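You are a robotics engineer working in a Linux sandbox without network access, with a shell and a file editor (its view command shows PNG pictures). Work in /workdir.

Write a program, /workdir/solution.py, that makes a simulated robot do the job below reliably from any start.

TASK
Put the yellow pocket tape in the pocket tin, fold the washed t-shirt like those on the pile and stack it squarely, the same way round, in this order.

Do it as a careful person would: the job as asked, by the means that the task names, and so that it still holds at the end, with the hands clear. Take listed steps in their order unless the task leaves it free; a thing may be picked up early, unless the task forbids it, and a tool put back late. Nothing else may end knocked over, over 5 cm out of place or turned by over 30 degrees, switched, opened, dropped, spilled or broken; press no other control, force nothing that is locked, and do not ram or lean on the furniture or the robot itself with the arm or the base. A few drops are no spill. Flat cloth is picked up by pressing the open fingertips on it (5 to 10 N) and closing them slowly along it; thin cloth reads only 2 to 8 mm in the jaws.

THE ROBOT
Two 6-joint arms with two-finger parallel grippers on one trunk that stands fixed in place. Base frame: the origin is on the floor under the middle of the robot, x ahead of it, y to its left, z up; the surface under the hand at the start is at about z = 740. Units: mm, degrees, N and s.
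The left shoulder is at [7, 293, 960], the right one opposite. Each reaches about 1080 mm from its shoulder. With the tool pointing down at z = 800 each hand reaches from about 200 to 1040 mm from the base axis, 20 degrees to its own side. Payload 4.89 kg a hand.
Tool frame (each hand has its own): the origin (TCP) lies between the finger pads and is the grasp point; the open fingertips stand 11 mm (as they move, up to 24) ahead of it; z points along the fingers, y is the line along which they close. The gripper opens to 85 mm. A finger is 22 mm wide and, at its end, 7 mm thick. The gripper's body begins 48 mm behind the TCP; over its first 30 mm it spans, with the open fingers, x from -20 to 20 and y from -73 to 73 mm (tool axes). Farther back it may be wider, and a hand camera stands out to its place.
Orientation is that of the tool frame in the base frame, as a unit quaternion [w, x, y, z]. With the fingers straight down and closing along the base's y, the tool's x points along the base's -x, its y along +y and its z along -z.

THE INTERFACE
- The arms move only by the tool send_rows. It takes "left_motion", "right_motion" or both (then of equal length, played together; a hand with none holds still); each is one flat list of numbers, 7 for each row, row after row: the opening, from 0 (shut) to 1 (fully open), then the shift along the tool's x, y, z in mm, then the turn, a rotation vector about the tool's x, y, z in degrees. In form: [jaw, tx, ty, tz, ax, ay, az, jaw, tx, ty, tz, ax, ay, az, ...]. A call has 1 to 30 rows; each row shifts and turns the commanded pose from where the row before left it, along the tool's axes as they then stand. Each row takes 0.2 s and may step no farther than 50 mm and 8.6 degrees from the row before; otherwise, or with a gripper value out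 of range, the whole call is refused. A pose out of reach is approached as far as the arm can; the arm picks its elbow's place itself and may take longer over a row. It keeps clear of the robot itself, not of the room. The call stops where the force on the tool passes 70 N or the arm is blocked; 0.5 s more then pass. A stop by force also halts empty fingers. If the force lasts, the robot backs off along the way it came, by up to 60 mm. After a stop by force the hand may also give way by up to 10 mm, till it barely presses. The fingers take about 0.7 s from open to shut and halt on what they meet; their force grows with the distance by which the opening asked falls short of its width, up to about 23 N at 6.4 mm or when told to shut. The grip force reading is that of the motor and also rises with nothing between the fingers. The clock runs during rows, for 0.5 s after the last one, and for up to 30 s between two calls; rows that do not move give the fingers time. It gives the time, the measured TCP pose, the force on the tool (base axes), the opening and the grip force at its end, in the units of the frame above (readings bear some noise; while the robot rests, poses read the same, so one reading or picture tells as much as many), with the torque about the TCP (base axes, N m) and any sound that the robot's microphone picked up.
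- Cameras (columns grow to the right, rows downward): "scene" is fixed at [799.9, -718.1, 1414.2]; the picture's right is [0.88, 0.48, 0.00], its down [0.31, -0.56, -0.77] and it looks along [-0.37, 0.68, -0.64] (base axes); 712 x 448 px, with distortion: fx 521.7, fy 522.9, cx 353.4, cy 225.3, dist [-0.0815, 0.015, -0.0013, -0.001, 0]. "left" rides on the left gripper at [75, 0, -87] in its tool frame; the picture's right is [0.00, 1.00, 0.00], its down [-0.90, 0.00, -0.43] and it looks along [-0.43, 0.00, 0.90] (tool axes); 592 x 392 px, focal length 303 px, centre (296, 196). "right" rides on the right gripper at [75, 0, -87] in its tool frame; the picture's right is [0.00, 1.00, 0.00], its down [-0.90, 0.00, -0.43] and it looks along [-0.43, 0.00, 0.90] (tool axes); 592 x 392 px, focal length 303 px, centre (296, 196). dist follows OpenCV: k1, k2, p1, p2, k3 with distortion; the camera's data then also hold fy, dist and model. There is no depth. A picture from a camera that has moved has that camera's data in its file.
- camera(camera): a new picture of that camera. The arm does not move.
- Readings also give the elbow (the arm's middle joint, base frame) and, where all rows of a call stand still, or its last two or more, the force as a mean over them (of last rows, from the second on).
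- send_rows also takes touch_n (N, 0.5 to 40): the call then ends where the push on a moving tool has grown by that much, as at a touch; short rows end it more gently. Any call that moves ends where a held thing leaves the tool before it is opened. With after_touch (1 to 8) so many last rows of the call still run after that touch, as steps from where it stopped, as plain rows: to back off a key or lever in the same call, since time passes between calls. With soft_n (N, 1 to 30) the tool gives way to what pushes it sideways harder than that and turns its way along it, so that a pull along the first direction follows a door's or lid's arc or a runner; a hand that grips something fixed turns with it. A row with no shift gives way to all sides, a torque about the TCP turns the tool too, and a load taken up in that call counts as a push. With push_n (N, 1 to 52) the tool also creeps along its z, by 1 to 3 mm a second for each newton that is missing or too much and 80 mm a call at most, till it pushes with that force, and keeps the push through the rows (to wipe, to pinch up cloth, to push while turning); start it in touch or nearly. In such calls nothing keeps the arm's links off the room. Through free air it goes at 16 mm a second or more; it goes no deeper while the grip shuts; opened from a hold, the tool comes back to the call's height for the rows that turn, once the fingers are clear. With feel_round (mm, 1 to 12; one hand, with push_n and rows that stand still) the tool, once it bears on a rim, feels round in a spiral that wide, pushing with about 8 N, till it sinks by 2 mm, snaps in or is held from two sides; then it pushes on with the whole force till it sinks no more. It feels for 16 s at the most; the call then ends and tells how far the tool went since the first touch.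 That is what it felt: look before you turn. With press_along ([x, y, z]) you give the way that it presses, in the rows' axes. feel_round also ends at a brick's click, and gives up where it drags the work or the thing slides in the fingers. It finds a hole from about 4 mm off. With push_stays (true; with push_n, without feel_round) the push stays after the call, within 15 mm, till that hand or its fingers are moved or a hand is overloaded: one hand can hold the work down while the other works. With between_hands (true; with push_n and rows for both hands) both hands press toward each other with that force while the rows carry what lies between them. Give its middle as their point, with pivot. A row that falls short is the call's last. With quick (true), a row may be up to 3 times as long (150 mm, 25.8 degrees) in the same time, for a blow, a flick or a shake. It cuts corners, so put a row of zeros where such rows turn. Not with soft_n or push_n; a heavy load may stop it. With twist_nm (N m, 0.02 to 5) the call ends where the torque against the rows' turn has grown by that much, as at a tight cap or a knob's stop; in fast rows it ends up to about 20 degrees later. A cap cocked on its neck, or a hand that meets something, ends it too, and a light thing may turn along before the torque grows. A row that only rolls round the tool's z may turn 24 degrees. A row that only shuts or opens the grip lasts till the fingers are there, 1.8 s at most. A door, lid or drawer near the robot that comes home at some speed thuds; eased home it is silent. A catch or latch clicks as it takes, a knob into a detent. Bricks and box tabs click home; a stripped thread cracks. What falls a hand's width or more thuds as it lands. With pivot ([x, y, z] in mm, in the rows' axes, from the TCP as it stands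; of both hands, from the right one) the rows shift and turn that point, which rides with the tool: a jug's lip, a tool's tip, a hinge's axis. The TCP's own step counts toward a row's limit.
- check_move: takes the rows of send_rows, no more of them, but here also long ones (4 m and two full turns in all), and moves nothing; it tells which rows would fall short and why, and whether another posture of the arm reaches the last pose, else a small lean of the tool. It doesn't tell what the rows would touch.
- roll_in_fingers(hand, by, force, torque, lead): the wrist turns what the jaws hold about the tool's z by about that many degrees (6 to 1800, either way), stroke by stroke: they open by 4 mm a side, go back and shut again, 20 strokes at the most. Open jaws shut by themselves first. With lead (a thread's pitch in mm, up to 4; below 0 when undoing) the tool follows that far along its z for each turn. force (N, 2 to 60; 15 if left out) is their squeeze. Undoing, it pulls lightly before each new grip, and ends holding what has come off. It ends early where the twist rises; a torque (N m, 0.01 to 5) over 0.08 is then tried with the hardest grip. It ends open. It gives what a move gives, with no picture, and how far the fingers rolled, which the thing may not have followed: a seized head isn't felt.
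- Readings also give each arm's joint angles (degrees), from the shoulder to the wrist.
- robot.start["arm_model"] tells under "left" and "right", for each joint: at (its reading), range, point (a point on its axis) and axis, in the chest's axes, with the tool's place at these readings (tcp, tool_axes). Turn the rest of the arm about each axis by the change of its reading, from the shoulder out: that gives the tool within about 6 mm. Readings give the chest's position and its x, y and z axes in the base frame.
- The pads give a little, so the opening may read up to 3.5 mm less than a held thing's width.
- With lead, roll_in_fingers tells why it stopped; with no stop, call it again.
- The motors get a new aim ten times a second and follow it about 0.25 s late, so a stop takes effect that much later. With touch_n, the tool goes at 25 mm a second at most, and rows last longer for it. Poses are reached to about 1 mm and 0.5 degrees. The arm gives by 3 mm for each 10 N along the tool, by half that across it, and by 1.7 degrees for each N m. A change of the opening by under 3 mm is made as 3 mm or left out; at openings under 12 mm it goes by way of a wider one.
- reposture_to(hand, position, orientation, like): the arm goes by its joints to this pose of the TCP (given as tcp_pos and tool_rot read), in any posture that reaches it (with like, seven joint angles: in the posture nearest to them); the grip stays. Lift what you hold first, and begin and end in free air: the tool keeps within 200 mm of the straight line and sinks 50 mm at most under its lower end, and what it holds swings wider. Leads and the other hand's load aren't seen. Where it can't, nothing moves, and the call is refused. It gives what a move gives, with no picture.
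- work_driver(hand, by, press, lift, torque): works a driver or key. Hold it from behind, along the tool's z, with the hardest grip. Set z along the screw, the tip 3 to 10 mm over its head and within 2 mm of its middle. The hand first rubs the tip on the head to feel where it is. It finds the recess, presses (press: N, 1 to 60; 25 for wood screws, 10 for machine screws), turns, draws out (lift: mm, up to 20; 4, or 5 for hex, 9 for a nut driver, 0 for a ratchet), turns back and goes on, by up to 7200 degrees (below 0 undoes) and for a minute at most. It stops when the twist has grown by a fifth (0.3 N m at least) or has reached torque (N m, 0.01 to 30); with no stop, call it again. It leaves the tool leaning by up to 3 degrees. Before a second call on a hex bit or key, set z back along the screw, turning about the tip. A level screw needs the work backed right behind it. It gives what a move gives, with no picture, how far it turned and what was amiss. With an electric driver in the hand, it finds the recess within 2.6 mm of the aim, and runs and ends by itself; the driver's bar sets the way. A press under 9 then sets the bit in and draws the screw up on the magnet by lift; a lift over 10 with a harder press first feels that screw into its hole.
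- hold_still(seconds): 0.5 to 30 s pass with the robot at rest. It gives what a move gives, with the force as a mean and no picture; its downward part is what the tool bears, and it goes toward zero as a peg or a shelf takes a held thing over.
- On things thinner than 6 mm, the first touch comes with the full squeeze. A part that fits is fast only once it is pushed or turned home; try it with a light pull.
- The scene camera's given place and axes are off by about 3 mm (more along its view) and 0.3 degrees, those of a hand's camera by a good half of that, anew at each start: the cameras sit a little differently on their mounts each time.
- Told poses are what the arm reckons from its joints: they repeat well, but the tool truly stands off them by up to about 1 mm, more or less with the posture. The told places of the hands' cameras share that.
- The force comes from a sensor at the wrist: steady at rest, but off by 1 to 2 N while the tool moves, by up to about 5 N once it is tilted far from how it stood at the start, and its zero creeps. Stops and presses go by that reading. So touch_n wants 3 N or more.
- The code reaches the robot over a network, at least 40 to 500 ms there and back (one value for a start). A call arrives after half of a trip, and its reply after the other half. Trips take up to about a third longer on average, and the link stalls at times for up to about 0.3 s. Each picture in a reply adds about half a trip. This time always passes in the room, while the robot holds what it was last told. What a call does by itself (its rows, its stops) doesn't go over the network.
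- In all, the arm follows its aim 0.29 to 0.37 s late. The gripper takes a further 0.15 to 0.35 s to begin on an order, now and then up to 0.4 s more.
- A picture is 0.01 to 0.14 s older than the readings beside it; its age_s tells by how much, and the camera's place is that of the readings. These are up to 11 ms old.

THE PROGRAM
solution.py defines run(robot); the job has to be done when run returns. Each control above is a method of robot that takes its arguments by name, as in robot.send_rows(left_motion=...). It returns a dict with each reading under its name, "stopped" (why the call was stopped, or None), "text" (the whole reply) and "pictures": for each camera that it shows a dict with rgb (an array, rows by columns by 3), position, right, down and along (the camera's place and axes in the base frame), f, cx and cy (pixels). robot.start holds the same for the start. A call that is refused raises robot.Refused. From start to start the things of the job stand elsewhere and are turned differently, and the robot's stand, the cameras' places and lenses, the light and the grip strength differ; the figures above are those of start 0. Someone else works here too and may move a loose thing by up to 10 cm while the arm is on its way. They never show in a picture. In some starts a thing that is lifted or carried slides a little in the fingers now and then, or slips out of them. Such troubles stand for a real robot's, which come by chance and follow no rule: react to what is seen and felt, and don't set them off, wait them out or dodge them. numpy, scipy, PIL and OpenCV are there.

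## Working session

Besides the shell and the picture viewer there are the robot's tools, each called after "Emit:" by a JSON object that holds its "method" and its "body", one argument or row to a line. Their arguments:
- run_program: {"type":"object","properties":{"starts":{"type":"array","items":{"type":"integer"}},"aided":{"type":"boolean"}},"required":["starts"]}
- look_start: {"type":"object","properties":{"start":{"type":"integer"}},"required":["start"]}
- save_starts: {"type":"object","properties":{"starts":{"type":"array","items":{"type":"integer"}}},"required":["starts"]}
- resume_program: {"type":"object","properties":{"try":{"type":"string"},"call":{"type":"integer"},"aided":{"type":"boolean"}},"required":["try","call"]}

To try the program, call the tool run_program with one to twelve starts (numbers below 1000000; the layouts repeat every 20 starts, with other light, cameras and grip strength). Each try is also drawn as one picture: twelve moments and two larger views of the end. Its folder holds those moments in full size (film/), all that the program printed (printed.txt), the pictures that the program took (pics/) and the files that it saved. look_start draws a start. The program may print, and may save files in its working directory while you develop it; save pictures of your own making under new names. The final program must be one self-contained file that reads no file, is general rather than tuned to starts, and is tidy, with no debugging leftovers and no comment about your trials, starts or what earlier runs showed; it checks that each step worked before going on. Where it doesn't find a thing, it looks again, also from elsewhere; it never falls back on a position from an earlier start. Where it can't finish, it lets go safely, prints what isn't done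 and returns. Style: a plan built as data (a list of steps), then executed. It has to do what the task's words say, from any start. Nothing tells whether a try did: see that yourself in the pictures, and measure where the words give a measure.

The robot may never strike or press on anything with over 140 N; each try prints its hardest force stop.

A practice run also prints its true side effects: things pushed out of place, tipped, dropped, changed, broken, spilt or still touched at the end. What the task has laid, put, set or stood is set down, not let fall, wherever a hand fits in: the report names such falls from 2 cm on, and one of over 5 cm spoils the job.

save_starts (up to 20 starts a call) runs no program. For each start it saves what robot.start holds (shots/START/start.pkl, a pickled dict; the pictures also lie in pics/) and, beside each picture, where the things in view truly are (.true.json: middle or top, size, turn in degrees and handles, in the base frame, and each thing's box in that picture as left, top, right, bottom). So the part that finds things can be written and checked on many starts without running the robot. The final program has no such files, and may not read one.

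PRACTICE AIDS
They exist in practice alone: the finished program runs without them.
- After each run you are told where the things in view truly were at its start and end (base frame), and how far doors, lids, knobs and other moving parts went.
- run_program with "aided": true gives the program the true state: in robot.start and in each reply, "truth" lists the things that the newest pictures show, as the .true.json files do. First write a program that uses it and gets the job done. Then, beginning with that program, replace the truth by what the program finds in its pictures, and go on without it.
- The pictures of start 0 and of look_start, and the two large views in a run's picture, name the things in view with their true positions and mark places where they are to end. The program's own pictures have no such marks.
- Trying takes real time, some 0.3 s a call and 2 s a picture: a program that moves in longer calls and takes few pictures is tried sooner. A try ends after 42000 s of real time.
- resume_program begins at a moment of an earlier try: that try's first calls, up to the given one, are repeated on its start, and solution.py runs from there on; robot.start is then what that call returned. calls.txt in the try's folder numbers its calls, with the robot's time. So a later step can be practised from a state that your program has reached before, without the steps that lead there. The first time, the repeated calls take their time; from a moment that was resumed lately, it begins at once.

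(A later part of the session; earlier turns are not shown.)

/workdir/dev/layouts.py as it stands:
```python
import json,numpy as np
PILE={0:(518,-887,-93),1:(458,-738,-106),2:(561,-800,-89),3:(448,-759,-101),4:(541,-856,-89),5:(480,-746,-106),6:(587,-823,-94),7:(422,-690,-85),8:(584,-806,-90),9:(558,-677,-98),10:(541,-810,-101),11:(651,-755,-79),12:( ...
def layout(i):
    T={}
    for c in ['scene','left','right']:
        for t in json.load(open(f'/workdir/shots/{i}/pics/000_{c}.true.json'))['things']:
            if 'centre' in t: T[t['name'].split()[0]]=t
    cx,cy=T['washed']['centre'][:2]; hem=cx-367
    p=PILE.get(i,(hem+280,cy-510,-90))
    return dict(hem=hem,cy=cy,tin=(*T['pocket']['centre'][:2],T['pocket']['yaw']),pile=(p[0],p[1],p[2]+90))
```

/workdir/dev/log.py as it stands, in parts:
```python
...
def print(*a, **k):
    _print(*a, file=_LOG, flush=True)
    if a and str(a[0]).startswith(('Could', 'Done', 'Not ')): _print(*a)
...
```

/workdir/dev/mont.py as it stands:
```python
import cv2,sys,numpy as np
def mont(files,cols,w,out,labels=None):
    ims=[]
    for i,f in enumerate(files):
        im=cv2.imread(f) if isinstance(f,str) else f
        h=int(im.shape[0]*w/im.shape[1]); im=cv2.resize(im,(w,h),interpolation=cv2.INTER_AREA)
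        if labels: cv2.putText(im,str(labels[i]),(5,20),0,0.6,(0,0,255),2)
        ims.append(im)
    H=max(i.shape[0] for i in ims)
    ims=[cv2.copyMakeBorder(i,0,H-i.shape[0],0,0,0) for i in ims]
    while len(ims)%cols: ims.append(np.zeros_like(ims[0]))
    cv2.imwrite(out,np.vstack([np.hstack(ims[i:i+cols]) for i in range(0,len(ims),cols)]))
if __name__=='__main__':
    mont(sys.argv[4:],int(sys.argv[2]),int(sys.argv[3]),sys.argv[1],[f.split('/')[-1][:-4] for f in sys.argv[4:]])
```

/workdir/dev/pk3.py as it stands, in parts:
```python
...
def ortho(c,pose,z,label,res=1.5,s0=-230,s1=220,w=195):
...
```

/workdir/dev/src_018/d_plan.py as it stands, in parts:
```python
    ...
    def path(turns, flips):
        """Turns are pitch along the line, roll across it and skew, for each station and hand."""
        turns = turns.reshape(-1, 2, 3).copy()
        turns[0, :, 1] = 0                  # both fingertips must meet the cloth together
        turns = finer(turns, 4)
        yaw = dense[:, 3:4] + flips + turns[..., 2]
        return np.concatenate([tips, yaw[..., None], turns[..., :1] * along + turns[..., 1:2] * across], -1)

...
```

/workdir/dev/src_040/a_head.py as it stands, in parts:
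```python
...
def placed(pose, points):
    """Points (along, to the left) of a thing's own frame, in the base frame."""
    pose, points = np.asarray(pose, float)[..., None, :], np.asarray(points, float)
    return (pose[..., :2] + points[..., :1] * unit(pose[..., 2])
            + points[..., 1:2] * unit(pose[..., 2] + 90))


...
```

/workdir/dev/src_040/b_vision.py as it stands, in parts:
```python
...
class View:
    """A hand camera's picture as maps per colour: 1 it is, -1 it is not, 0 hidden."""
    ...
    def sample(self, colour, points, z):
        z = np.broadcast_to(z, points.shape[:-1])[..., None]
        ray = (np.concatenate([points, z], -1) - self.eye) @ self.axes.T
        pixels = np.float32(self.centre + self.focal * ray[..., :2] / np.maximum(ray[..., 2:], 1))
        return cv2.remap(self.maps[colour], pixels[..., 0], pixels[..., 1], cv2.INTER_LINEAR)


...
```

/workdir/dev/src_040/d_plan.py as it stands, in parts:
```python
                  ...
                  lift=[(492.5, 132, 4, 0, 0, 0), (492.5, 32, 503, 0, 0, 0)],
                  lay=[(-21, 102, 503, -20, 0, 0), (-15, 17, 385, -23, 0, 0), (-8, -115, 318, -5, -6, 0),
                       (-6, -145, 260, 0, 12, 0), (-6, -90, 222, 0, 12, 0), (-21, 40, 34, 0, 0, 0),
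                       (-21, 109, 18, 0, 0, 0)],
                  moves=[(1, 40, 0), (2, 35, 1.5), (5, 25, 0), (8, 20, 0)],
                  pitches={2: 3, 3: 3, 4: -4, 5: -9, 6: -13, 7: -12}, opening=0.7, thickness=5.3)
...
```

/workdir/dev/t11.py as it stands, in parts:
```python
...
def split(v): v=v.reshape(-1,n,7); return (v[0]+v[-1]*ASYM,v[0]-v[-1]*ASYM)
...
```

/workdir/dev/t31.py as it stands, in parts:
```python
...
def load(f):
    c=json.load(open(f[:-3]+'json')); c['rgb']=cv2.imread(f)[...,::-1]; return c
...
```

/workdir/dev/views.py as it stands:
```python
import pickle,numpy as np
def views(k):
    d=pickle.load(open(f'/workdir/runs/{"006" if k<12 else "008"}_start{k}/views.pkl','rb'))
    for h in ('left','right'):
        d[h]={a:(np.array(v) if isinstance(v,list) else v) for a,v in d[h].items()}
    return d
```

Emit:
{"method": "run_program", "body": {
  "starts": [8005,8009,8017,8010,8013,8000,8019,8006,8004,8008,8002,8015]
}}

```text
start 8005: the program ran to its end; ended at 223 s after 77 calls; force stops 0; side effects: none; picture: runs/040_start8005/film.png
truly, at the start (base frame, mm): yellow pocket tape middle [292.0, 149.0, 753.0], turned 56.0 degrees; pocket tin top [521.0, 225.0, 743.0], turned -98.0 degrees; washed orange crew t-shirt middle [605.0, -190.0, 742.0], its own corners (two of the hem, then the upper outer ends) [[238.0, 59.0, 742.0], [238.0, -439.0, 742.0], [787.0, -552.0, 741.0], [787.0, 172.0, 741.0]], the middle of its top edge [918.0, -190.0, 742.0], 100% lying open; pocket tin middle [521.0, 225.0, 754.0], turned -8.0 degrees
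truly, at the end (base frame, mm): yellow pocket tape middle [523.0, 230.0, 757.0], turned -7.0 degrees; pocket tin top [521.0, 225.0, 743.0], turned -98.0 degrees; washed orange crew t-shirt middle [462.0, -737.0, 810.0], its own corners (two of the hem, then the upper outer ends) [[588.0, -750.0, 803.0], [582.0, -793.0, 800.0], [526.0, -681.0, 800.0], [531.0, -780.0, 805.0]], the middle of its top edge [646.0, -784.0, 800.0], 29% lying open; pocket tin middle [521.0, 225.0, 754.0], turned -8.0 degrees
Done.

start 8009: the program ran to its end; ended at 205 s after 77 calls; force stops 0; side effects: none; picture: runs/040_start8009/film.png
truly, at the start (base frame, mm): yellow pocket tape middle [428.0, 325.0, 753.0], turned -164.0 degrees; pocket tin top [513.0, 186.0, 743.0], turned -107.0 degrees; washed orange crew t-shirt middle [705.0, -140.0, 742.0], its own corners (two of the hem, then the upper outer ends) [[338.0, 109.0, 742.0], [338.0, -389.0, 742.0], [887.0, -502.0, 741.0], [887.0, 222.0, 741.0]], the middle of its top edge [1018.0, -140.0, 742.0], 100% lying open; pocket tin middle [513.0, 186.0, 754.0], turned -17.0 degrees
truly, at the end (base frame, mm): yellow pocket tape middle [512.0, 185.0, 757.0], turned -107.0 degrees; pocket tin top [513.0, 186.0, 743.0], turned -107.0 degrees; washed orange crew t-shirt middle [533.0, -665.0, 811.0], its own corners (two of the hem, then the upper outer ends) [[660.0, -660.0, 809.0], [657.0, -708.0, 800.0], [592.0, -609.0, 800.0], [609.0, -684.0, 822.0]], the middle of its top edge [724.0, -686.0, 800.0], 29% lying open; folded orange crew t-shirt middle [554.0, -663.0, 789.0], turned -98.0 degrees; folded orange crew t-shirt middle [563.0, -675.0, 769.0], turned -96.0 degrees; folded orange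 crew t-shirt middle [567.0, -677.0, 749.0], turned -98.0 degrees; pocket tin middle [513.0, 186.0, 754.0], turned -17.0 degrees
Done.

start 8017: the program ran to its end; ended at 221 s after 77 calls; force stops 0; side effects: none; picture: runs/040_start8017/film.png
truly, at the start (base frame, mm): yellow pocket tape middle [382.0, 8.0, 753.0], turned 95.0 degrees; pocket tin top [550.0, 147.0, 743.0], turned -81.0 degrees; washed orange crew t-shirt middle [705.0, -340.0, 742.0], its own corners (two of the hem, then the upper outer ends) [[338.0, -91.0, 742.0], [338.0, -589.0, 742.0], [887.0, -702.0, 741.0], [887.0, 22.0, 741.0]], the middle of its top edge [1018.0, -340.0, 742.0], 100% lying open; pocket tin middle [550.0, 147.0, 754.0], turned 9.0 degrees
truly, at the end (base frame, mm): yellow pocket tape middle [552.0, 152.0, 757.0], turned 8.0 degrees; pocket tin top [550.0, 147.0, 743.0], turned -81.0 degrees; washed orange crew t-shirt middle [618.0, -910.0, 811.0], its own corners (two of the hem, then the upper outer ends) [[771.0, -920.0, 800.0], [735.0, -982.0, 800.0], [672.0, -872.0, 800.0], [658.0, -987.0, 822.0]], the middle of its top edge [798.0, -952.0, 800.0], 28% lying open; pocket tin middle [550.0, 147.0, 754.0], turned 9.0 degrees; folded orange crew t-shirt middle [632.0, -912.0, 789.0], turned -106.0 degrees; folded orange crew t-shirt middle [638.0, -917.0, 769.0], turned -105.0 degrees; folded orange crew t-shirt middle [644.0, -917.0, 749.0], turned -107.0 degrees
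Done.

start 8010: the program ran to its end; ended at 202 s after 77 calls; force stops 0; side effects: none; picture: runs/040_start8010/film.png
truly, at the start (base frame, mm): yellow pocket tape middle [383.0, 127.0, 753.0], turned -124.0 degrees; pocket tin top [539.0, 259.0, 743.0], turned -118.0 degrees; washed orange crew t-shirt middle [655.0, -240.0, 742.0], its own corners (two of the hem, then the upper outer ends) [[288.0, 9.0, 742.0], [288.0, -489.0, 742.0], [838.0, -602.0, 741.0], [837.0, 122.0, 741.0]], the middle of its top edge [969.0, -240.0, 742.0], 100% lying open; pocket tin middle [539.0, 259.0, 754.0], turned -28.0 degrees
truly, at the end (base frame, mm): yellow pocket tape middle [539.0, 259.0, 757.0], turned 152.0 degrees; pocket tin top [539.0, 259.0, 743.0], turned -118.0 degrees; washed orange crew t-shirt middle [522.0, -803.0, 811.0], its own corners (two of the hem, then the upper outer ends) [[674.0, -803.0, 800.0], [654.0, -851.0, 800.0], [573.0, -748.0, 800.0], [572.0, -870.0, 809.0]], the middle of its top edge [703.0, -836.0, 800.0], 28% lying open; folded orange crew t-shirt middle [543.0, -805.0, 789.0], turned -100.0 degrees; pocket tin middle [539.0, 259.0, 754.0], turned -28.0 degrees; folded orange crew t-shirt middle [551.0, -817.0, 769.0], turned -99.0 degrees; folded orange crew t-shirt middle [556.0, -815.0, 749.0], turned -101.0 degrees
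Done.

start 8013: the program ran to its end; ended at 218 s after 87 calls; force stops 0; side effects: none; picture: runs/040_start8013/film.png
truly, at the start (base frame, mm): yellow pocket tape middle [366.0, 325.0, 753.0], turned 96.0 degrees; pocket tin top [565.0, 200.0, 743.0], turned -81.0 degrees; washed orange crew t-shirt middle [705.0, -140.0, 742.0], its own corners (two of the hem, then the upper outer ends) [[338.0, 109.0, 742.0], [338.0, -389.0, 742.0], [887.0, -502.0, 741.0], [887.0, 222.0, 741.0]], the middle of its top edge [1018.0, -140.0, 742.0], 100% lying open; pocket tin middle [565.0, 200.0, 754.0], turned 9.0 degrees
truly, at the end (base frame, mm): yellow pocket tape middle [565.0, 200.0, 757.0], turned 9.0 degrees; pocket tin top [565.0, 200.0, 743.0], turned -81.0 degrees; washed orange crew t-shirt middle [493.0, -604.0, 811.0], its own corners (two of the hem, then the upper outer ends) [[626.0, -580.0, 800.0], [626.0, -643.0, 800.0], [541.0, -544.0, 800.0], [568.0, -663.0, 810.0]], the middle of its top edge [677.0, -600.0, 800.0], 28% lying open; folded orange crew t-shirt middle [514.0, -603.0, 789.0], turned -92.0 degrees; folded orange crew t-shirt middle [524.0, -607.0, 769.0], turned -90.0 degrees; folded orange crew t-shirt middle [529.0, -610.0, 749.0], turned -92.0 degrees; pocket tin middle [565.0, 200.0, 754.0], turned 9.0 degrees
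Could not put the tape in the tin: stopped in row 6 (left hand): the held thing left the tool; the commanded pose is now the measured one.
Done.

start 8000: the program ran to its end; ended at 211 s after 81 calls; force stops 0; side effects: none; picture: runs/040_start8000/film.png
truly, at the start (base frame, mm): yellow pocket tape middle [393.0, -2.0, 753.0], turned -93.0 degrees; pocket tin top [587.0, 74.0, 743.0], turned -58.0 degrees; washed orange crew t-shirt middle [605.0, -340.0, 742.0], its own corners (two of the hem, then the upper outer ends) [[238.0, -91.0, 742.0], [238.0, -589.0, 742.0], [787.0, -702.0, 741.0], [787.0, 22.0, 741.0]], the middle of its top edge [918.0, -340.0, 742.0], 100% lying open; pocket tin middle [587.0, 74.0, 754.0], turned 32.0 degrees
truly, at the end (base frame, mm): yellow pocket tape middle [586.0, 75.0, 757.0], turned -149.0 degrees; pocket tin top [587.0, 74.0, 743.0], turned -58.0 degrees; washed orange crew t-shirt middle [490.0, -883.0, 811.0], its own corners (two of the hem, then the upper outer ends) [[642.0, -854.0, 801.0], [611.0, -901.0, 800.0], [540.0, -832.0, 800.0], [568.0, -912.0, 815.0]], the middle of its top edge [674.0, -888.0, 800.0], 29% lying open; folded orange crew t-shirt middle [514.0, -882.0, 789.0], turned -94.0 degrees; folded orange crew t-shirt middle [524.0, -890.0, 769.0], turned -93.0 degrees; folded orange crew t-shirt middle [530.0, -892.0, 749.0], turned -95.0 degrees; pocket tin middle [587.0, 74.0, 754.0], turned 32.0 degrees
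Done.

start 8019: the program ran to its end; ended at 193 s after 79 calls; force stops 0; side effects: none; picture: runs/040_start8019/film.png
truly, at the start (base frame, mm): yellow pocket tape middle [384.0, 220.0, 753.0], turned 8.0 degrees; pocket tin top [524.0, 89.0, 743.0], turned -63.0 degrees; washed orange crew t-shirt middle [655.0, -240.0, 742.0], its own corners (two of the hem, then the upper outer ends) [[288.0, 9.0, 742.0], [288.0, -489.0, 742.0], [838.0, -602.0, 741.0], [837.0, 122.0, 741.0]], the middle of its top edge [969.0, -240.0, 742.0], 100% lying open; pocket tin middle [524.0, 89.0, 754.0], turned 27.0 degrees
truly, at the end (base frame, mm): yellow pocket tape middle [522.0, 89.0, 757.0], turned -63.0 degrees; pocket tin top [521.0, 89.0, 743.0], turned -63.0 degrees; washed orange crew t-shirt middle [584.0, -828.0, 810.0], its own corners (two of the hem, then the upper outer ends) [[690.0, -735.0, 801.0], [714.0, -800.0, 800.0], [599.0, -763.0, 800.0], [682.0, -854.0, 814.0]], the middle of its top edge [752.0, -748.0, 800.0], 29% lying open; folded orange crew t-shirt middle [604.0, -817.0, 789.0], turned -68.0 degrees; folded orange crew t-shirt middle [611.0, -828.0, 769.0], turned -67.0 degrees; folded orange crew t-shirt middle [615.0, -828.0, 749.0], turned -68.0 degrees; pocket tin middle [521.0, 89.0, 754.0], turned 27.0 degrees
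Done.

start 8006: the program ran to its end; ended at 222 s after 77 calls; force stops 0; side effects: none; picture: runs/040_start8006/film.png
truly, at the start (base frame, mm): yellow pocket tape middle [337.0, 211.0, 753.0], turned 11.0 degrees; pocket tin top [566.0, 151.0, 743.0], turned -115.0 degrees; washed orange crew t-shirt middle [655.0, -240.0, 742.0], its own corners (two of the hem, then the upper outer ends) [[288.0, 9.0, 742.0], [288.0, -489.0, 742.0], [837.0, -602.0, 741.0], [837.0, 122.0, 741.0]], the middle of its top edge [968.0, -240.0, 742.0], 100% lying open; pocket tin middle [566.0, 151.0, 754.0], turned -25.0 degrees
truly, at the end (base frame, mm): yellow pocket tape middle [565.0, 154.0, 757.0], turned 64.0 degrees; pocket tin top [566.0, 151.0, 743.0], turned -115.0 degrees; washed orange crew t-shirt middle [569.0, -811.0, 811.0], its own corners (two of the hem, then the upper outer ends) [[707.0, -790.0, 800.0], [710.0, -852.0, 800.0], [624.0, -755.0, 800.0], [631.0, -855.0, 809.0]], the middle of its top edge [757.0, -814.0, 800.0], 29% lying open; folded orange crew t-shirt middle [588.0, -810.0, 789.0], turned -95.0 degrees; folded orange crew t-shirt middle [598.0, -820.0, 769.0], turned -94.0 degrees; folded orange crew t-shirt middle [603.0, -822.0, 749.0], turned -95.0 degrees; pocket tin middle [566.0, 151.0, 754.0], turned -25.0 degrees
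Done.

start 8004: the program ran to its end; ended at 204 s after 81 calls; force stops 0; side effects: none; picture: runs/040_start8004/film.png
truly, at the start (base frame, mm): yellow pocket tape middle [400.0, 119.0, 753.0], turned 66.0 degrees; pocket tin top [659.0, 160.0, 743.0], turned -73.0 degrees; washed orange crew t-shirt middle [705.0, -290.0, 742.0], its own corners (two of the hem, then the upper outer ends) [[338.0, -41.0, 742.0], [338.0, -539.0, 742.0], [887.0, -652.0, 741.0], [887.0, 72.0, 741.0]], the middle of its top edge [1018.0, -290.0, 742.0], 100% lying open; pocket tin middle [659.0, 160.0, 754.0], turned 17.0 degrees
truly, at the end (base frame, mm): yellow pocket tape middle [659.0, 161.0, 757.0], turned 18.0 degrees; pocket tin top [659.0, 160.0, 743.0], turned -73.0 degrees; washed orange crew t-shirt middle [517.0, -849.0, 811.0], its own corners (two of the hem, then the upper outer ends) [[650.0, -817.0, 800.0], [654.0, -869.0, 800.0], [560.0, -796.0, 800.0], [589.0, -913.0, 810.0]], the middle of its top edge [706.0, -833.0, 800.0], 28% lying open; folded orange crew t-shirt middle [543.0, -845.0, 789.0], turned -89.0 degrees; folded orange crew t-shirt middle [552.0, -847.0, 769.0], turned -88.0 degrees; folded orange crew t-shirt middle [558.0, -849.0, 749.0], turned -89.0 degrees; pocket tin middle [659.0, 160.0, 754.0], turned 17.0 degrees
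Done.

start 8008: the program ran to its end; ended at 214 s after 84 calls; force stops 0; side effects: none; picture: runs/040_start8008/film.png
truly, at the start (base frame, mm): yellow pocket tape middle [401.0, 54.0, 753.0], turned 9.0 degrees; pocket tin top [571.0, 31.0, 743.0], turned -101.0 degrees; washed orange crew t-shirt middle [705.0, -290.0, 742.0], its own corners (two of the hem, then the upper outer ends) [[338.0, -41.0, 742.0], [338.0, -539.0, 742.0], [887.0, -652.0, 741.0], [887.0, 72.0, 741.0]], the middle of its top edge [1018.0, -290.0, 742.0], 100% lying open; pocket tin middle [571.0, 31.0, 754.0], turned -11.0 degrees
truly, at the end (base frame, mm): yellow pocket tape middle [572.0, 32.0, 757.0], turned 79.0 degrees; pocket tin top [571.0, 31.0, 743.0], turned -101.0 degrees; washed orange crew t-shirt middle [566.0, -803.0, 810.0], its own corners (two of the hem, then the upper outer ends) [[706.0, -766.0, 800.0], [717.0, -821.0, 800.0], [613.0, -735.0, 800.0], [631.0, -845.0, 808.0]], the middle of its top edge [748.0, -788.0, 800.0], 28% lying open; folded orange crew t-shirt middle [582.0, -800.0, 789.0], turned -89.0 degrees; folded orange crew t-shirt middle [590.0, -800.0, 769.0], turned -87.0 degrees; folded orange crew t-shirt middle [595.0, -802.0, 749.0], turned -89.0 degrees; pocket tin middle [571.0, 31.0, 754.0], turned -11.0 degrees
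Done.

start 8002: the program ran to its end; ended at 207 s after 77 calls; force stops 0; side effects: none; picture: runs/040_start8002/film.png
truly, at the start (base frame, mm): yellow pocket tape middle [413.0, 112.0, 753.0], turned -76.0 degrees; pocket tin top [571.0, 213.0, 743.0], turned -98.0 degrees; washed orange crew t-shirt middle [655.0, -240.0, 742.0], its own corners (two of the hem, then the upper outer ends) [[288.0, 9.0, 742.0], [288.0, -489.0, 742.0], [838.0, -602.0, 741.0], [837.0, 122.0, 741.0]], the middle of its top edge [969.0, -240.0, 742.0], 100% lying open; pocket tin middle [571.0, 213.0, 754.0], turned -8.0 degrees
truly, at the end (base frame, mm): yellow pocket tape middle [570.0, 210.0, 757.0], turned -8.0 degrees; pocket tin top [571.0, 213.0, 743.0], turned -98.0 degrees; washed orange crew t-shirt middle [538.0, -791.0, 810.0], its own corners (two of the hem, then the upper outer ends) [[665.0, -761.0, 800.0], [657.0, -819.0, 803.0], [591.0, -733.0, 800.0], [608.0, -815.0, 815.0]], the middle of its top edge [731.0, -775.0, 800.0], 29% lying open; folded orange crew t-shirt middle [562.0, -790.0, 789.0], turned -88.0 degrees; pocket tin middle [571.0, 213.0, 754.0], turned -8.0 degrees
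Done.

start 8015: the program ran to its end; ended at 222 s after 80 calls; force stops 0; side effects: none; picture: runs/040_start8015/film.png
truly, at the start (base frame, mm): yellow pocket tape middle [394.0, 154.0, 753.0], turned -70.0 degrees; pocket tin top [596.0, 351.0, 743.0], turned -94.0 degrees; washed orange crew t-shirt middle [655.0, -140.0, 742.0], its own corners (two of the hem, then the upper outer ends) [[288.0, 109.0, 742.0], [288.0, -389.0, 742.0], [837.0, -502.0, 741.0], [837.0, 222.0, 741.0]], the middle of its top edge [968.0, -140.0, 742.0], 100% lying open; pocket tin middle [596.0, 351.0, 754.0], turned -4.0 degrees
truly, at the end (base frame, mm): yellow pocket tape middle [595.0, 350.0, 757.0], turned -4.0 degrees; pocket tin top [596.0, 351.0, 743.0], turned -94.0 degrees; washed orange crew t-shirt middle [469.0, -642.0, 811.0], its own corners (two of the hem, then the upper outer ends) [[595.0, -596.0, 800.0], [599.0, -655.0, 800.0], [516.0, -573.0, 800.0], [545.0, -700.0, 810.0]], the middle of its top edge [659.0, -620.0, 800.0], 28% lying open; folded orange crew t-shirt middle [493.0, -639.0, 789.0], turned -83.0 degrees; folded orange crew t-shirt middle [502.0, -635.0, 769.0], turned -82.0 degrees; folded orange crew t-shirt middle [507.0, -635.0, 749.0], turned -83.0 degrees; pocket tin middle [596.0, 351.0, 754.0], turned -4.0 degrees
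Done.
```

```bash
cd /workdir; ls runs/040_start8005 runs/040_start8005/pics runs/040_start8005/film; tail -25 runs/040_start8005/calls.txt | cut -c1-200; cat runs/040_start8005/pics/$(ls runs/040_start8005/pics | grep json | tail -1)
```

```text
runs/040_start8005:
calls.txt
film
film.png
pics
printed.txt
solution.py

runs/040_start8005/film:
00_0s.png
01_15s.png
02_39s.png
03_52s.png
04_70s.png
05_84s.png
06_111s.png
07_129s.png
08_149s.png
09_169s.png
10_206s.png
11_223s.png

runs/040_start8005/pics:
000_left.json
000_left.png
000_right.json
000_right.png
000_scene.json
000_scene.png
002_left.json
002_left.png
003_right.json
003_right.png
006_left.json
006_left.png
007_right.json
007_right.png
010_left.json
010_left.png
012_left.json
012_left.png
024_left.json
024_left.png
027_left.json
027_left.png
030_right.json
030_right.png
034_left.json
034_left.png
035_right.json
035_right.png
052_right.json
052_right.png
055_right.json
055_right.png
066_right.json
066_right.png
068_right.json
068_right.png
072_left.json
072_left.png
073_right.json
073_right.png
090_right.json
090_right.png
100_right.json
100_right.png
53 149.9 s check_move
54 150.3 s camera
55 150.9 s camera
56 153.0 s send_rows
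57 154.9 s send_rows
58 160.2 s send_rows
59 164.7 s send_rows
60 169.0 s send_rows
61 171.5 s hold_still
62 176.7 s send_rows
63 182.3 s send_rows
64 184.1 s send_rows
65 186.0 s send_rows
66 188.2 s send_rows
67 193.2 s send_rows
68 193.8 s camera
69 200.5 s send_rows
70 202.5 s send_rows
71 206.5 s send_rows
72 208.3 s send_rows
73 212.8 s send_rows
74 214.2 s send_rows
75 218.0 s send_rows
76 218.4 s camera
77 223.1 s send_rows
{"position": [484.8, -746.4, 1281.3], "right": [0.9699, -0.2436, -0.0005], "down": [-0.2365, -0.9426, 0.2355], "along": [-0.0578, -0.2283, -0.9719], "f": 303.4, "cx": 296.0, "cy": 196.0, "age_s": 0.097}
```

View /workdir/runs/040_start8009/film.png

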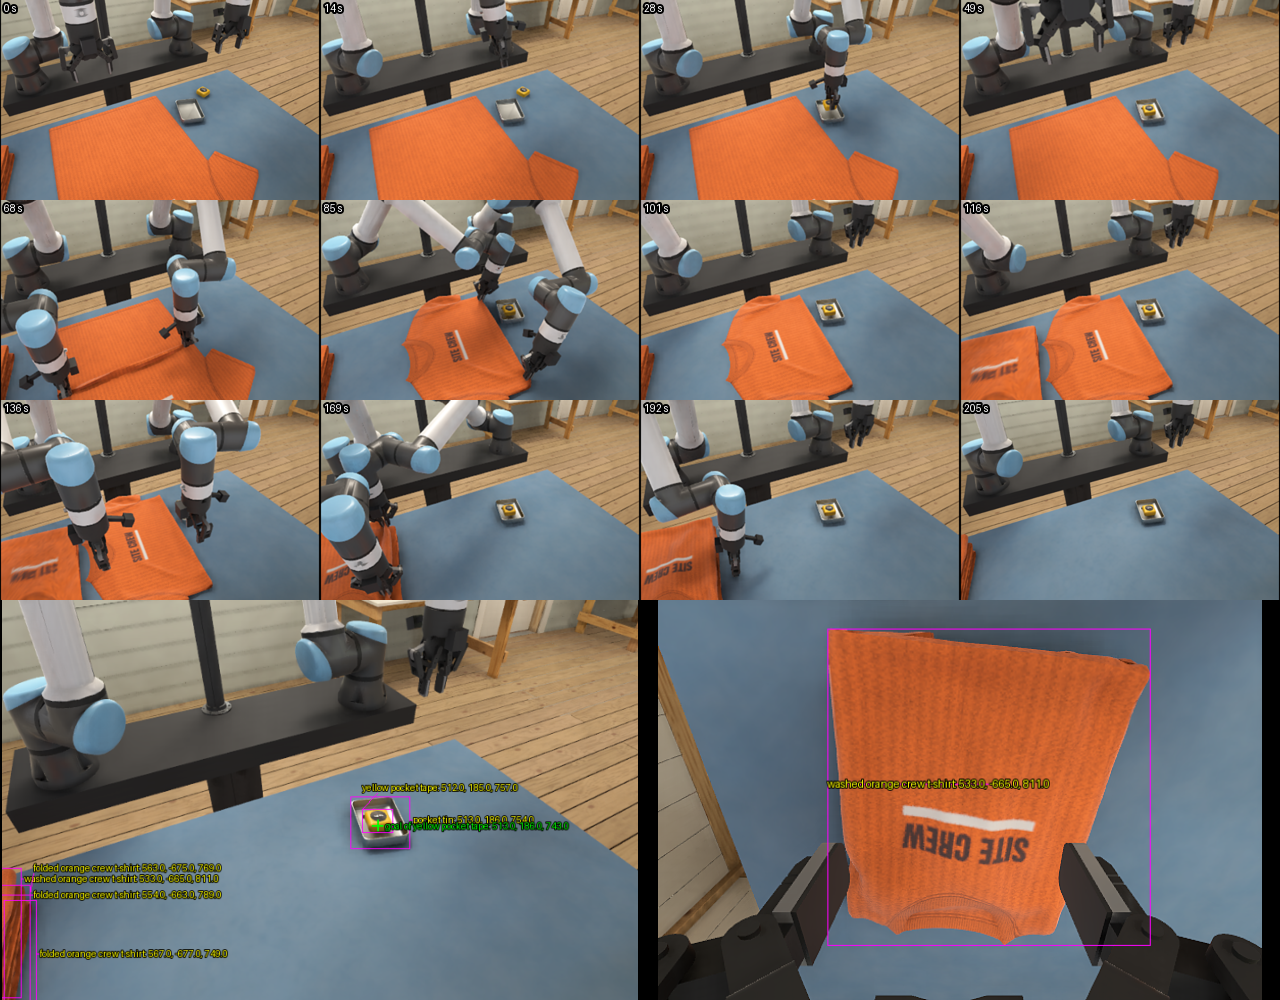

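```bash
cd /workdir/dev
cat > fin.py <<'E'
"""final packets of a clean run: python fin.py RUN start:x,y,turned ... (pose '-' = fitted)"""
import sys,glob,json
exec(''.join(open(f'/workdir/dev/src/{f}.py').read() for f in ('a_head','b_vision')))
from pk3 import ortho
from mont import mont
np.set_printoptions(linewidth=200,suppress=True,precision=0)
def pic(f):
    c=json.load(open(f)); c['rgb']=cv2.imread(f[:-5]+'.png')[...,::-1].copy(); return c
def extent(v,pose,p0,d,span,z):
    d=np.array(d); side=np.abs(d[::-1])
    return np.array([100+(v.sample('cloth',placed(pose,100*d+np.arange(130)[:,None,None]*d+np.array([(s+k)*side for k in (-3,0,3)])),z)>0).mean(1).sum() for s in span])
run=sys.argv[1]; cells=[]
for a in sys.argv[2:]:
    n,p=a.split(':'); x,y,t=map(float,p.split(',')); pose=np.array([x,y,t+90])
    c=pic(sorted(glob.glob(f'/workdir/runs/{run}_start{n}/pics/*_right.json'))[-1]); v=View(c)
    S=np.arange(-175,141,15); T=np.arange(-120,121,15)
    L=extent(v,pose,0,(0,1),S,808); R=extent(v,pose,0,(0,-1),S,808); B=extent(v,pose,0,(-1,0),T,806); F=extent(v,pose,0,(1,0),T,803)
    print(n,'left med %.0f [%.0f %.0f] right med %.0f [%.0f %.0f] back med %.0f [%.0f %.0f] front max %.0f | width %.0f length %.0f'%(np.median(L),L.min(),L.max(),np.median(R),R.min(),R.max(),np.median(B),B.min(),B.max(),F.max(),np.median(L+R),np.median(B)+F.max()))
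    cells.append(ortho(c,pose,810,f'{n} L{int(n)%20}',res=1.15,s0=-225,s1=215,w=184))
mont(cells,4,320,'/workdir/dev/a.png')
E
python - <<'E'
import sys; sys.path.insert(0,'/workdir/dev')
from layouts import layout
print(layout(5))
E
python fin.py 040 8005:486,-743,-104 8009:554,-663,-98 8017:632,-912,-106 8010:543,-805,-100 8013:514,-603,-92 8000:514,-882,-94 8019:604,-817,-68 8006:588,-810,-95 8004:543,-845,-89 8008:582,-800,-89 8002:562,-790,-88 8015:493,-639,-83
```

```text
{'hem': 238.0, 'cy': -190.0, 'tin': (521.0, 225.0, -8.0), 'pile': (480, -746, -16)}
8005 left med 136 [134 140] right med 136 [131 141] back med 193 [192 195] front max 186 | width 273 length 379
8009 left med 137 [135 139] right med 142 [134 148] back med 192 [191 198] front max 187 | width 279 length 379
8017 left med 141 [133 150] right med 137 [123 147] back med 183 [178 190] front max 185 | width 280 length 368
8010 left med 133 [131 135] right med 144 [139 146] back med 190 [187 192] front max 180 | width 277 length 370
8013 left med 135 [126 141] right med 144 [133 147] back med 197 [190 200] front max 181 | width 277 length 378
8000 left med 134 [131 136] right med 147 [142 149] back med 194 [191 208] front max 180 | width 282 length 374
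8019 left med 138 [133 145] right med 143 [134 151] back med 196 [193 198] front max 181 | width 283 length 377
8006 left med 142 [133 147] right med 136 [132 145] back med 189 [182 202] front max 190 | width 278 length 379
8004 left med 137 [129 146] right med 140 [132 142] back med 203 [199 205] front max 180 | width 277 length 383
8008 left med 132 [127 139] right med 145 [119 148] back med 178 [176 186] front max 189 | width 277 length 367
8002 left med 143 [138 147] right med 137 [133 145] back med 193 [192 201] front max 189 | width 281 length 382
8015 left med 135 [133 137] right med 133 [127 139] back med 199 [197 201] front max 181 | width 268 length 380
```

View /workdir/dev/a.png

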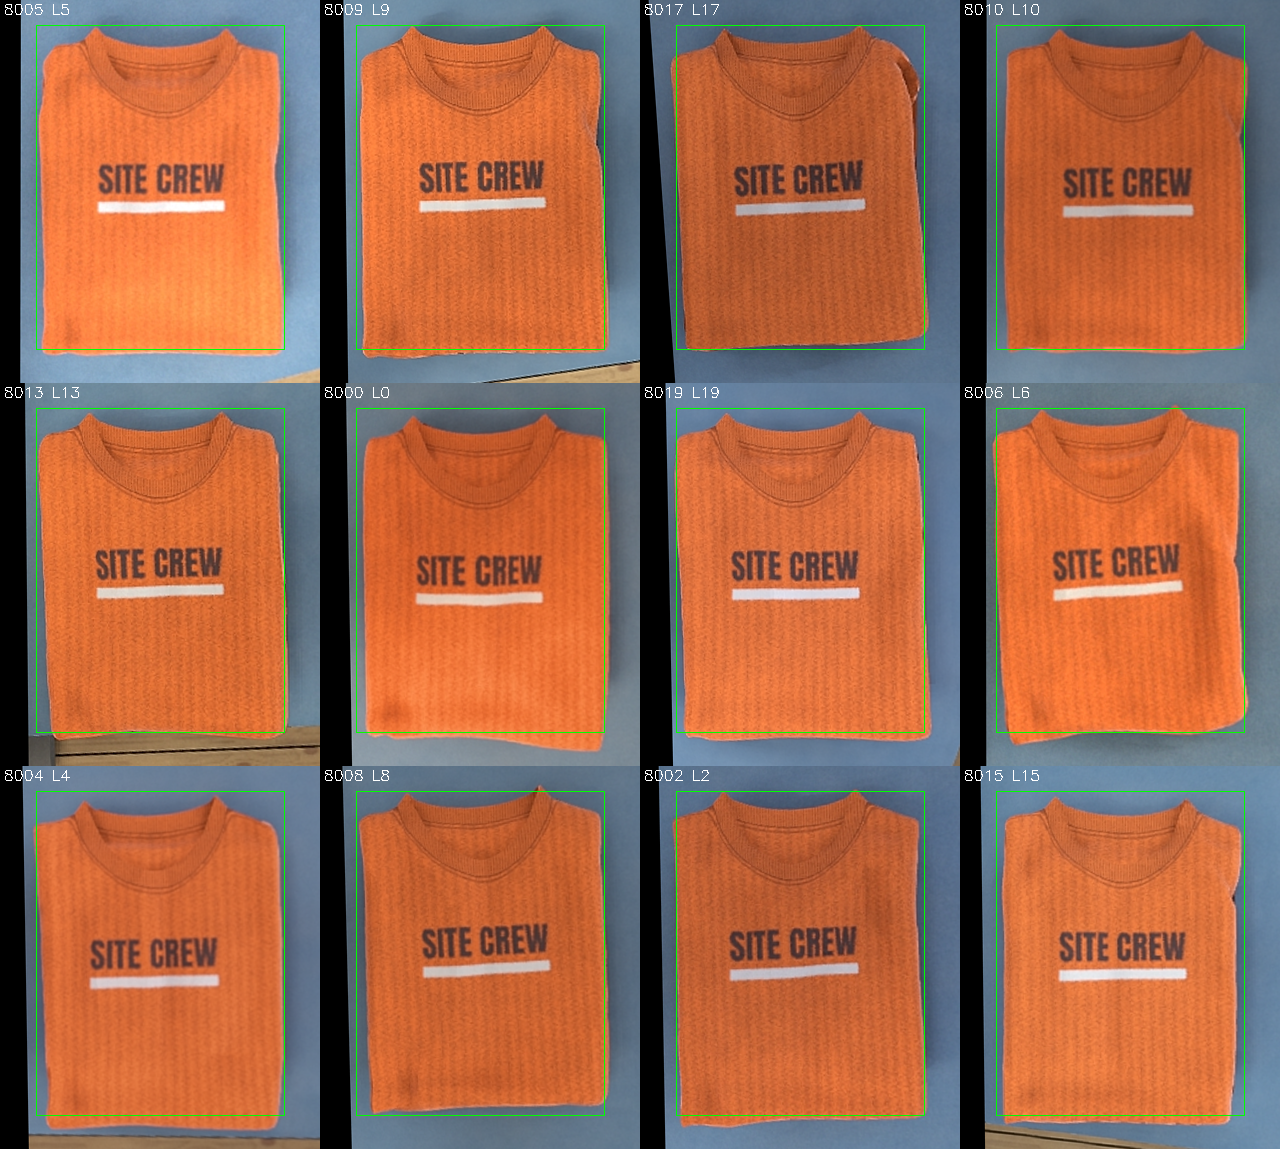

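```bash
cd /workdir/dev
python - <<'E'
p='src/d_plan.py'; s=open(p).read()
old=s[s.index("                  lay=[(-21, 102"):s.index("                  moves=[(1, 40, 0)")]
new="""                  lay=[(-14, 102, 503, -20, 0, 0), (-8, 17, 385, -23, 0, 0), (-1, -115, 318, -5, -6, 0),
                       (1, -145, 260, 0, 12, 0), (1, -90, 222, 0, 12, 0), (-14, 40, 34, 0, 0, 0),
                       (-14, 109, 18, 0, 0, 0)],
"""
open(p,'w').write(s.replace(old,new))
E
diff src_040/d_plan.py src/d_plan.py; ./build.sh; cat test_plan.py; export OMP_NUM_THREADS=1
(timeout 560 python test_plan.py 0 1 2 3 4 5 6 7 8 9 > o0.txt 2>&1 & timeout 560 python test_plan.py 10 11 12 13 14 15 16 17 18 19 > o1.txt 2>&1; wait); cut -c1-220 o0.txt o1.txt
```

```text
18,20c18,20
<                   lay=[(-21, 102, 503, -20, 0, 0), (-15, 17, 385, -23, 0, 0), (-8, -115, 318, -5, -6, 0),
<                        (-6, -145, 260, 0, 12, 0), (-6, -90, 222, 0, 12, 0), (-21, 40, 34, 0, 0, 0),
<                        (-21, 109, 18, 0, 0, 0)],
---
>                   lay=[(-14, 102, 503, -20, 0, 0), (-8, 17, 385, -23, 0, 0), (-1, -115, 318, -5, -6, 0),
>                        (1, -145, 260, 0, 12, 0), (1, -90, 222, 0, 12, 0), (-14, 40, 34, 0, 0, 0),
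>                        (-14, 109, 18, 0, 0, 0)],
import sys,pickle,time
exec(''.join(open(f'/workdir/dev/src/{f}.py').read() for f in ('a_head','b_vision','c_arm','d_plan')))
from layouts import layout
np.set_printoptions(linewidth=200,suppress=True)
def rand(k):
    g=np.random.default_rng(k); hem=g.choice([238,288,338,388],p=[.3,.3,.3,.1]); cy=g.choice([-140,-190,-240,-290,-340],p=[.15,.3,.3,.15,.1]); u=g.uniform
    return dict(hem=float(hem),cy=float(cy),tin=(hem+u(170,350),cy+u(325,500),u(-36,36)),pile=(hem+u(175,320),cy-u(475,590),u(-20,20)))
_pf=plan_fold; N=[0]
def plan_fold(*a): N[0]+=1; return _pf(*a)
for k in map(int,sys.argv[1:]):
    L=layout(k) if k<20 else rand(k); t0=time.time(); N[0]=0
    shirt=np.array([L['hem'],L['cy'],0.]); pile=np.array(L['pile'],float); far=L['hem']+757; tin=np.array(L['tin'],float)
    try: cross,place,spot=plan_layout(shirt,tin,pile,Edges(L['hem']-35,far,L['cy']+735))
    except Trouble as e: print(k,{a:np.round(b).tolist() for a,b in L.items()},'none',N[0]//2,flush=True); continue
    n=N[0]//2; t=time.time()-t0; sides=plan_fold(SIDE_FOLDS,place,spot,spot,far)[0]; r=relative(pile,spot); A=placed(place,FOLDED_AREA)
    print(k,'half',np.round(middle(FOLDED,place)),place[2],'left %.0f skew %.0f'%(r[1],np.degrees(np.arctan2(-r[0],r[1]))),'spot',np.round(spot),'min',[round(margins(with_ends(P),far,q).min()) for P,q in ((cross[0],pile),(sides,spot))],'clear %.0f %.0f'%(separation(A,placed(tin,TIN.outline)),separation(A,swept_by(pile,spot))),'lean',[(int(q[4:]@unit(spot[2])),int(q[4:]@unit(spot[2]+90))) for q in sides[8:21:4,0]],'flip %.0f'%(sides[8,0,3]-spot[2]),'n',n,'t %.0f'%t,flush=True)
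0 half [ 741. -253.] 24.0 left 380 skew 24 spot [ 369. -499.   -3.] min [25, 16] clear -2 7 lean [(-6, -26), (-7, -24), (-9, -57), (-7, -59)] flip -200 n 2 t 8
1 half [570. -69.] -88.0 left 280 skew 4 spot [ 516. -463.  -16.] min [25, 21] clear 34 36 lean [(-12, -43), (-11, -35), (-8, -54), (-7, -57)] flip -20 n 1 t 4
2 half [608. -53.] -88.0 left 380 skew 4 spot [ 528. -421.    1.] min [25, 23] clear 18 27 lean [(-6, -25), (-6, -21), (-8, -48), (-8, -55)] flip -20 n 2 t 5
3 half [718. -25.] -16.0 left 280 skew 12 spot [ 443. -473.  -11.] min [25, 24] clear 30 37 lean [(-7, -29), (-7, -26), (-8, -49), (-8, -55)] flip -20 n 1 t 5
4 half [ 842. -178.] 8.0 left 420 skew 12 spot [ 444. -438.    1.] min [25, 18] clear 9 9 lean [(-4, -21), (-4, -17), (-7, -43), (-8, -49)] flip -200 n 3 t 12
5 half [582. -53.] -88.0 left 300 skew 4 spot [ 543. -452.  -16.] min [25, 19] clear 31 37 lean [(-13, -47), (-12, -38), (-8, -55), (-7, -57)] flip -20 n 1 t 4
6 half [ 560. -117.] -88.0 left 340 skew 24 spot [ 460. -473.   -4.] min [25, 18] clear 5 18 lean [(-7, -28), (-7, -25), (-8, -54), (-6, -59)] flip -20 n 4 t 7
7 half [610. -37.] -72.0 left 260 skew 0 spot [ 399. -431.    5.] min [25, 18] clear 20 25 lean [(-3, -18), (-8, -27), (-7, -40), (-8, -45)] flip -20 n 1 t 4
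8 half [785. 219.] -104.0 left 380 skew 4 spot [ 557. -426.    0.] min [21, 18] clear -7 299 lean [(-7, -30), (-8, -26), (-8, -54), (-6, -58)] flip -20 n 2 t 5
9 half [574. -85.] -88.0 left 220 skew 16 spot [ 526. -450.   -8.] min [25, 20] clear 17 20 lean [(-9, -34), (-9, -29), (-8, -54), (-6, -58)] flip -20 n 1 t 4
10 half [603. -53.] -104.0 left 380 skew 8 spot [ 561. -427.  -11.] min [25, 20] clear 34 34 lean [(-10, -38), (-9, -30), (-8, -51), (-8, -56)] flip -20 n 2 t 6
11 half [612. -21.] -88.0 left 380 skew 12 spot [ 499. -397.   11.] min [21, 24] clear 8 5 lean [(-4, -19), (-3, -17), (-7, -43), (-8, -49)] flip -20 n 1 t 3
12 half [ 804. -146.] 8.0 left 380 skew 8 spot [ 408. -429.    3.] min [25, 20] clear 29 22 lean [(-3, -17), (-2, -14), (-7, -39), (-9, -45)] flip -200 n 1 t 6
13 half [586. -69.] -88.0 left 180 skew -0 spot [ 520. -428.   -3.] min [25, 24] clear 23 19 lean [(-6, -27), (-6, -22), (-8, -47), (-8, -54)] flip -20 n 1 t 3
14 half [593. -53.] -104.0 left 360 skew -0 spot [ 491. -428.    4.] min [25, 23] clear 11 12 lean [(-5, -23), (-5, -20), (-8, -47), (-8, -54)] flip -20 n 1 t 3
15 half [598.  11.] -80.0 left 240 skew 0 spot [ 469. -410.    6.] min [25, 20] clear 82 63 lean [(-3, -19), (-3, -15), (-7, -41), (-8, -46)] flip -20 n 2 t 6
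16 half [598. -37.] -88.0 left 280 skew -0 spot [ 562. -420.   -6.] min [25, 24] clear 49 38 lean [(-8, -32), (-8, -27), (-8, -50), (-8, -56)] flip -20 n 2 t 6
17 half [ 574. -101.] -88.0 left 420 skew 24 spot [ 561. -473.  -13.] min [25, 10] clear 3 14 lean [(-14, -49), (-15, -44), (-4, -62), (0, -61)] flip -20 n 2 t 4
18 half [ 550. -101.] -88.0 left 340 skew 16 spot [ 507. -437.    1.] min [25, 22] clear -0 -4 lean [(-6, -26), (-6, -22), (-8, -50), (-8, -57)] flip -20 n 2 t 4
19 half [ 816. -100.] 0.0 left 460 skew 4 spot [ 411. -409.   21.] min [25, 20] clear 23 8 lean [(-3, -19), (-3, -16), (-7, -43), (-8, -49)] flip -20 n 2 t 9
```

```bash
cd /workdir/dev; cp -r src src_041; export OMP_NUM_THREADS=1; timeout 200 python mock.py 17 18 | tail -22; cd ..; cmp <(cat dev/src/[a-z]_*.py) solution.py && echo clean
```

```text
   sides [ 25.  17. 278. 401. 265. 233.  35.  34. 233. 391. 268. 453.  35.]
   check_move rows 30 len 1775 turn 191
   check_move rows 30 len 1581 turn 87
Could not slide the pile back to its place: it did not go where it was pushed.
   call 54 travel slide_pile return_pile [ 428.  230.  496.  668.  222.  351. -141.  387.  195.  272.  659.]
   call 55 move slide_pile return_pile [ 428.  230.  496.  668.  222.  351. -140.  435.  195.  407.  799.]
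   call 56 move slide_pile return_pile [ 428.  230.  496.  668.  222.  351. -133.  435.  195.  399.  788.]
   call 57 move slide_pile return_pile [ 428.  230.  496.  668.  222.  351. -121.  433.  201.  377.  766.]
   call 58 move slide_pile return_pile [429. 230. 496. 668. 222. 351. -99. 431. 224. 346. 735.]
   call 59 move slide_pile return_pile [430. 230. 496. 668. 222. 351. -96. 432. 226. 358. 747.]
   call 60 travel look find [409. 230. 496. 668. 222. 351. -84. 368. 238. 250. 379.]
Done.
  time 191 calls 61 cpu 10
layout 18
   half [ 559. -101.] -88.0 spot [ 507. -437.    1.]
   check_move rows 17 len 1446 turn 150
   check_move rows 17 len 1434 turn 103
   sides [ 23.  24. 293. 413. 272. 172.  35.  67. 235. 403. 254. 398.  35.]
   check_move rows 30 len 1815 turn 187
   check_move rows 30 len 1524 turn 103
Done.
  time 170 calls 54 cpu 13
clean
```

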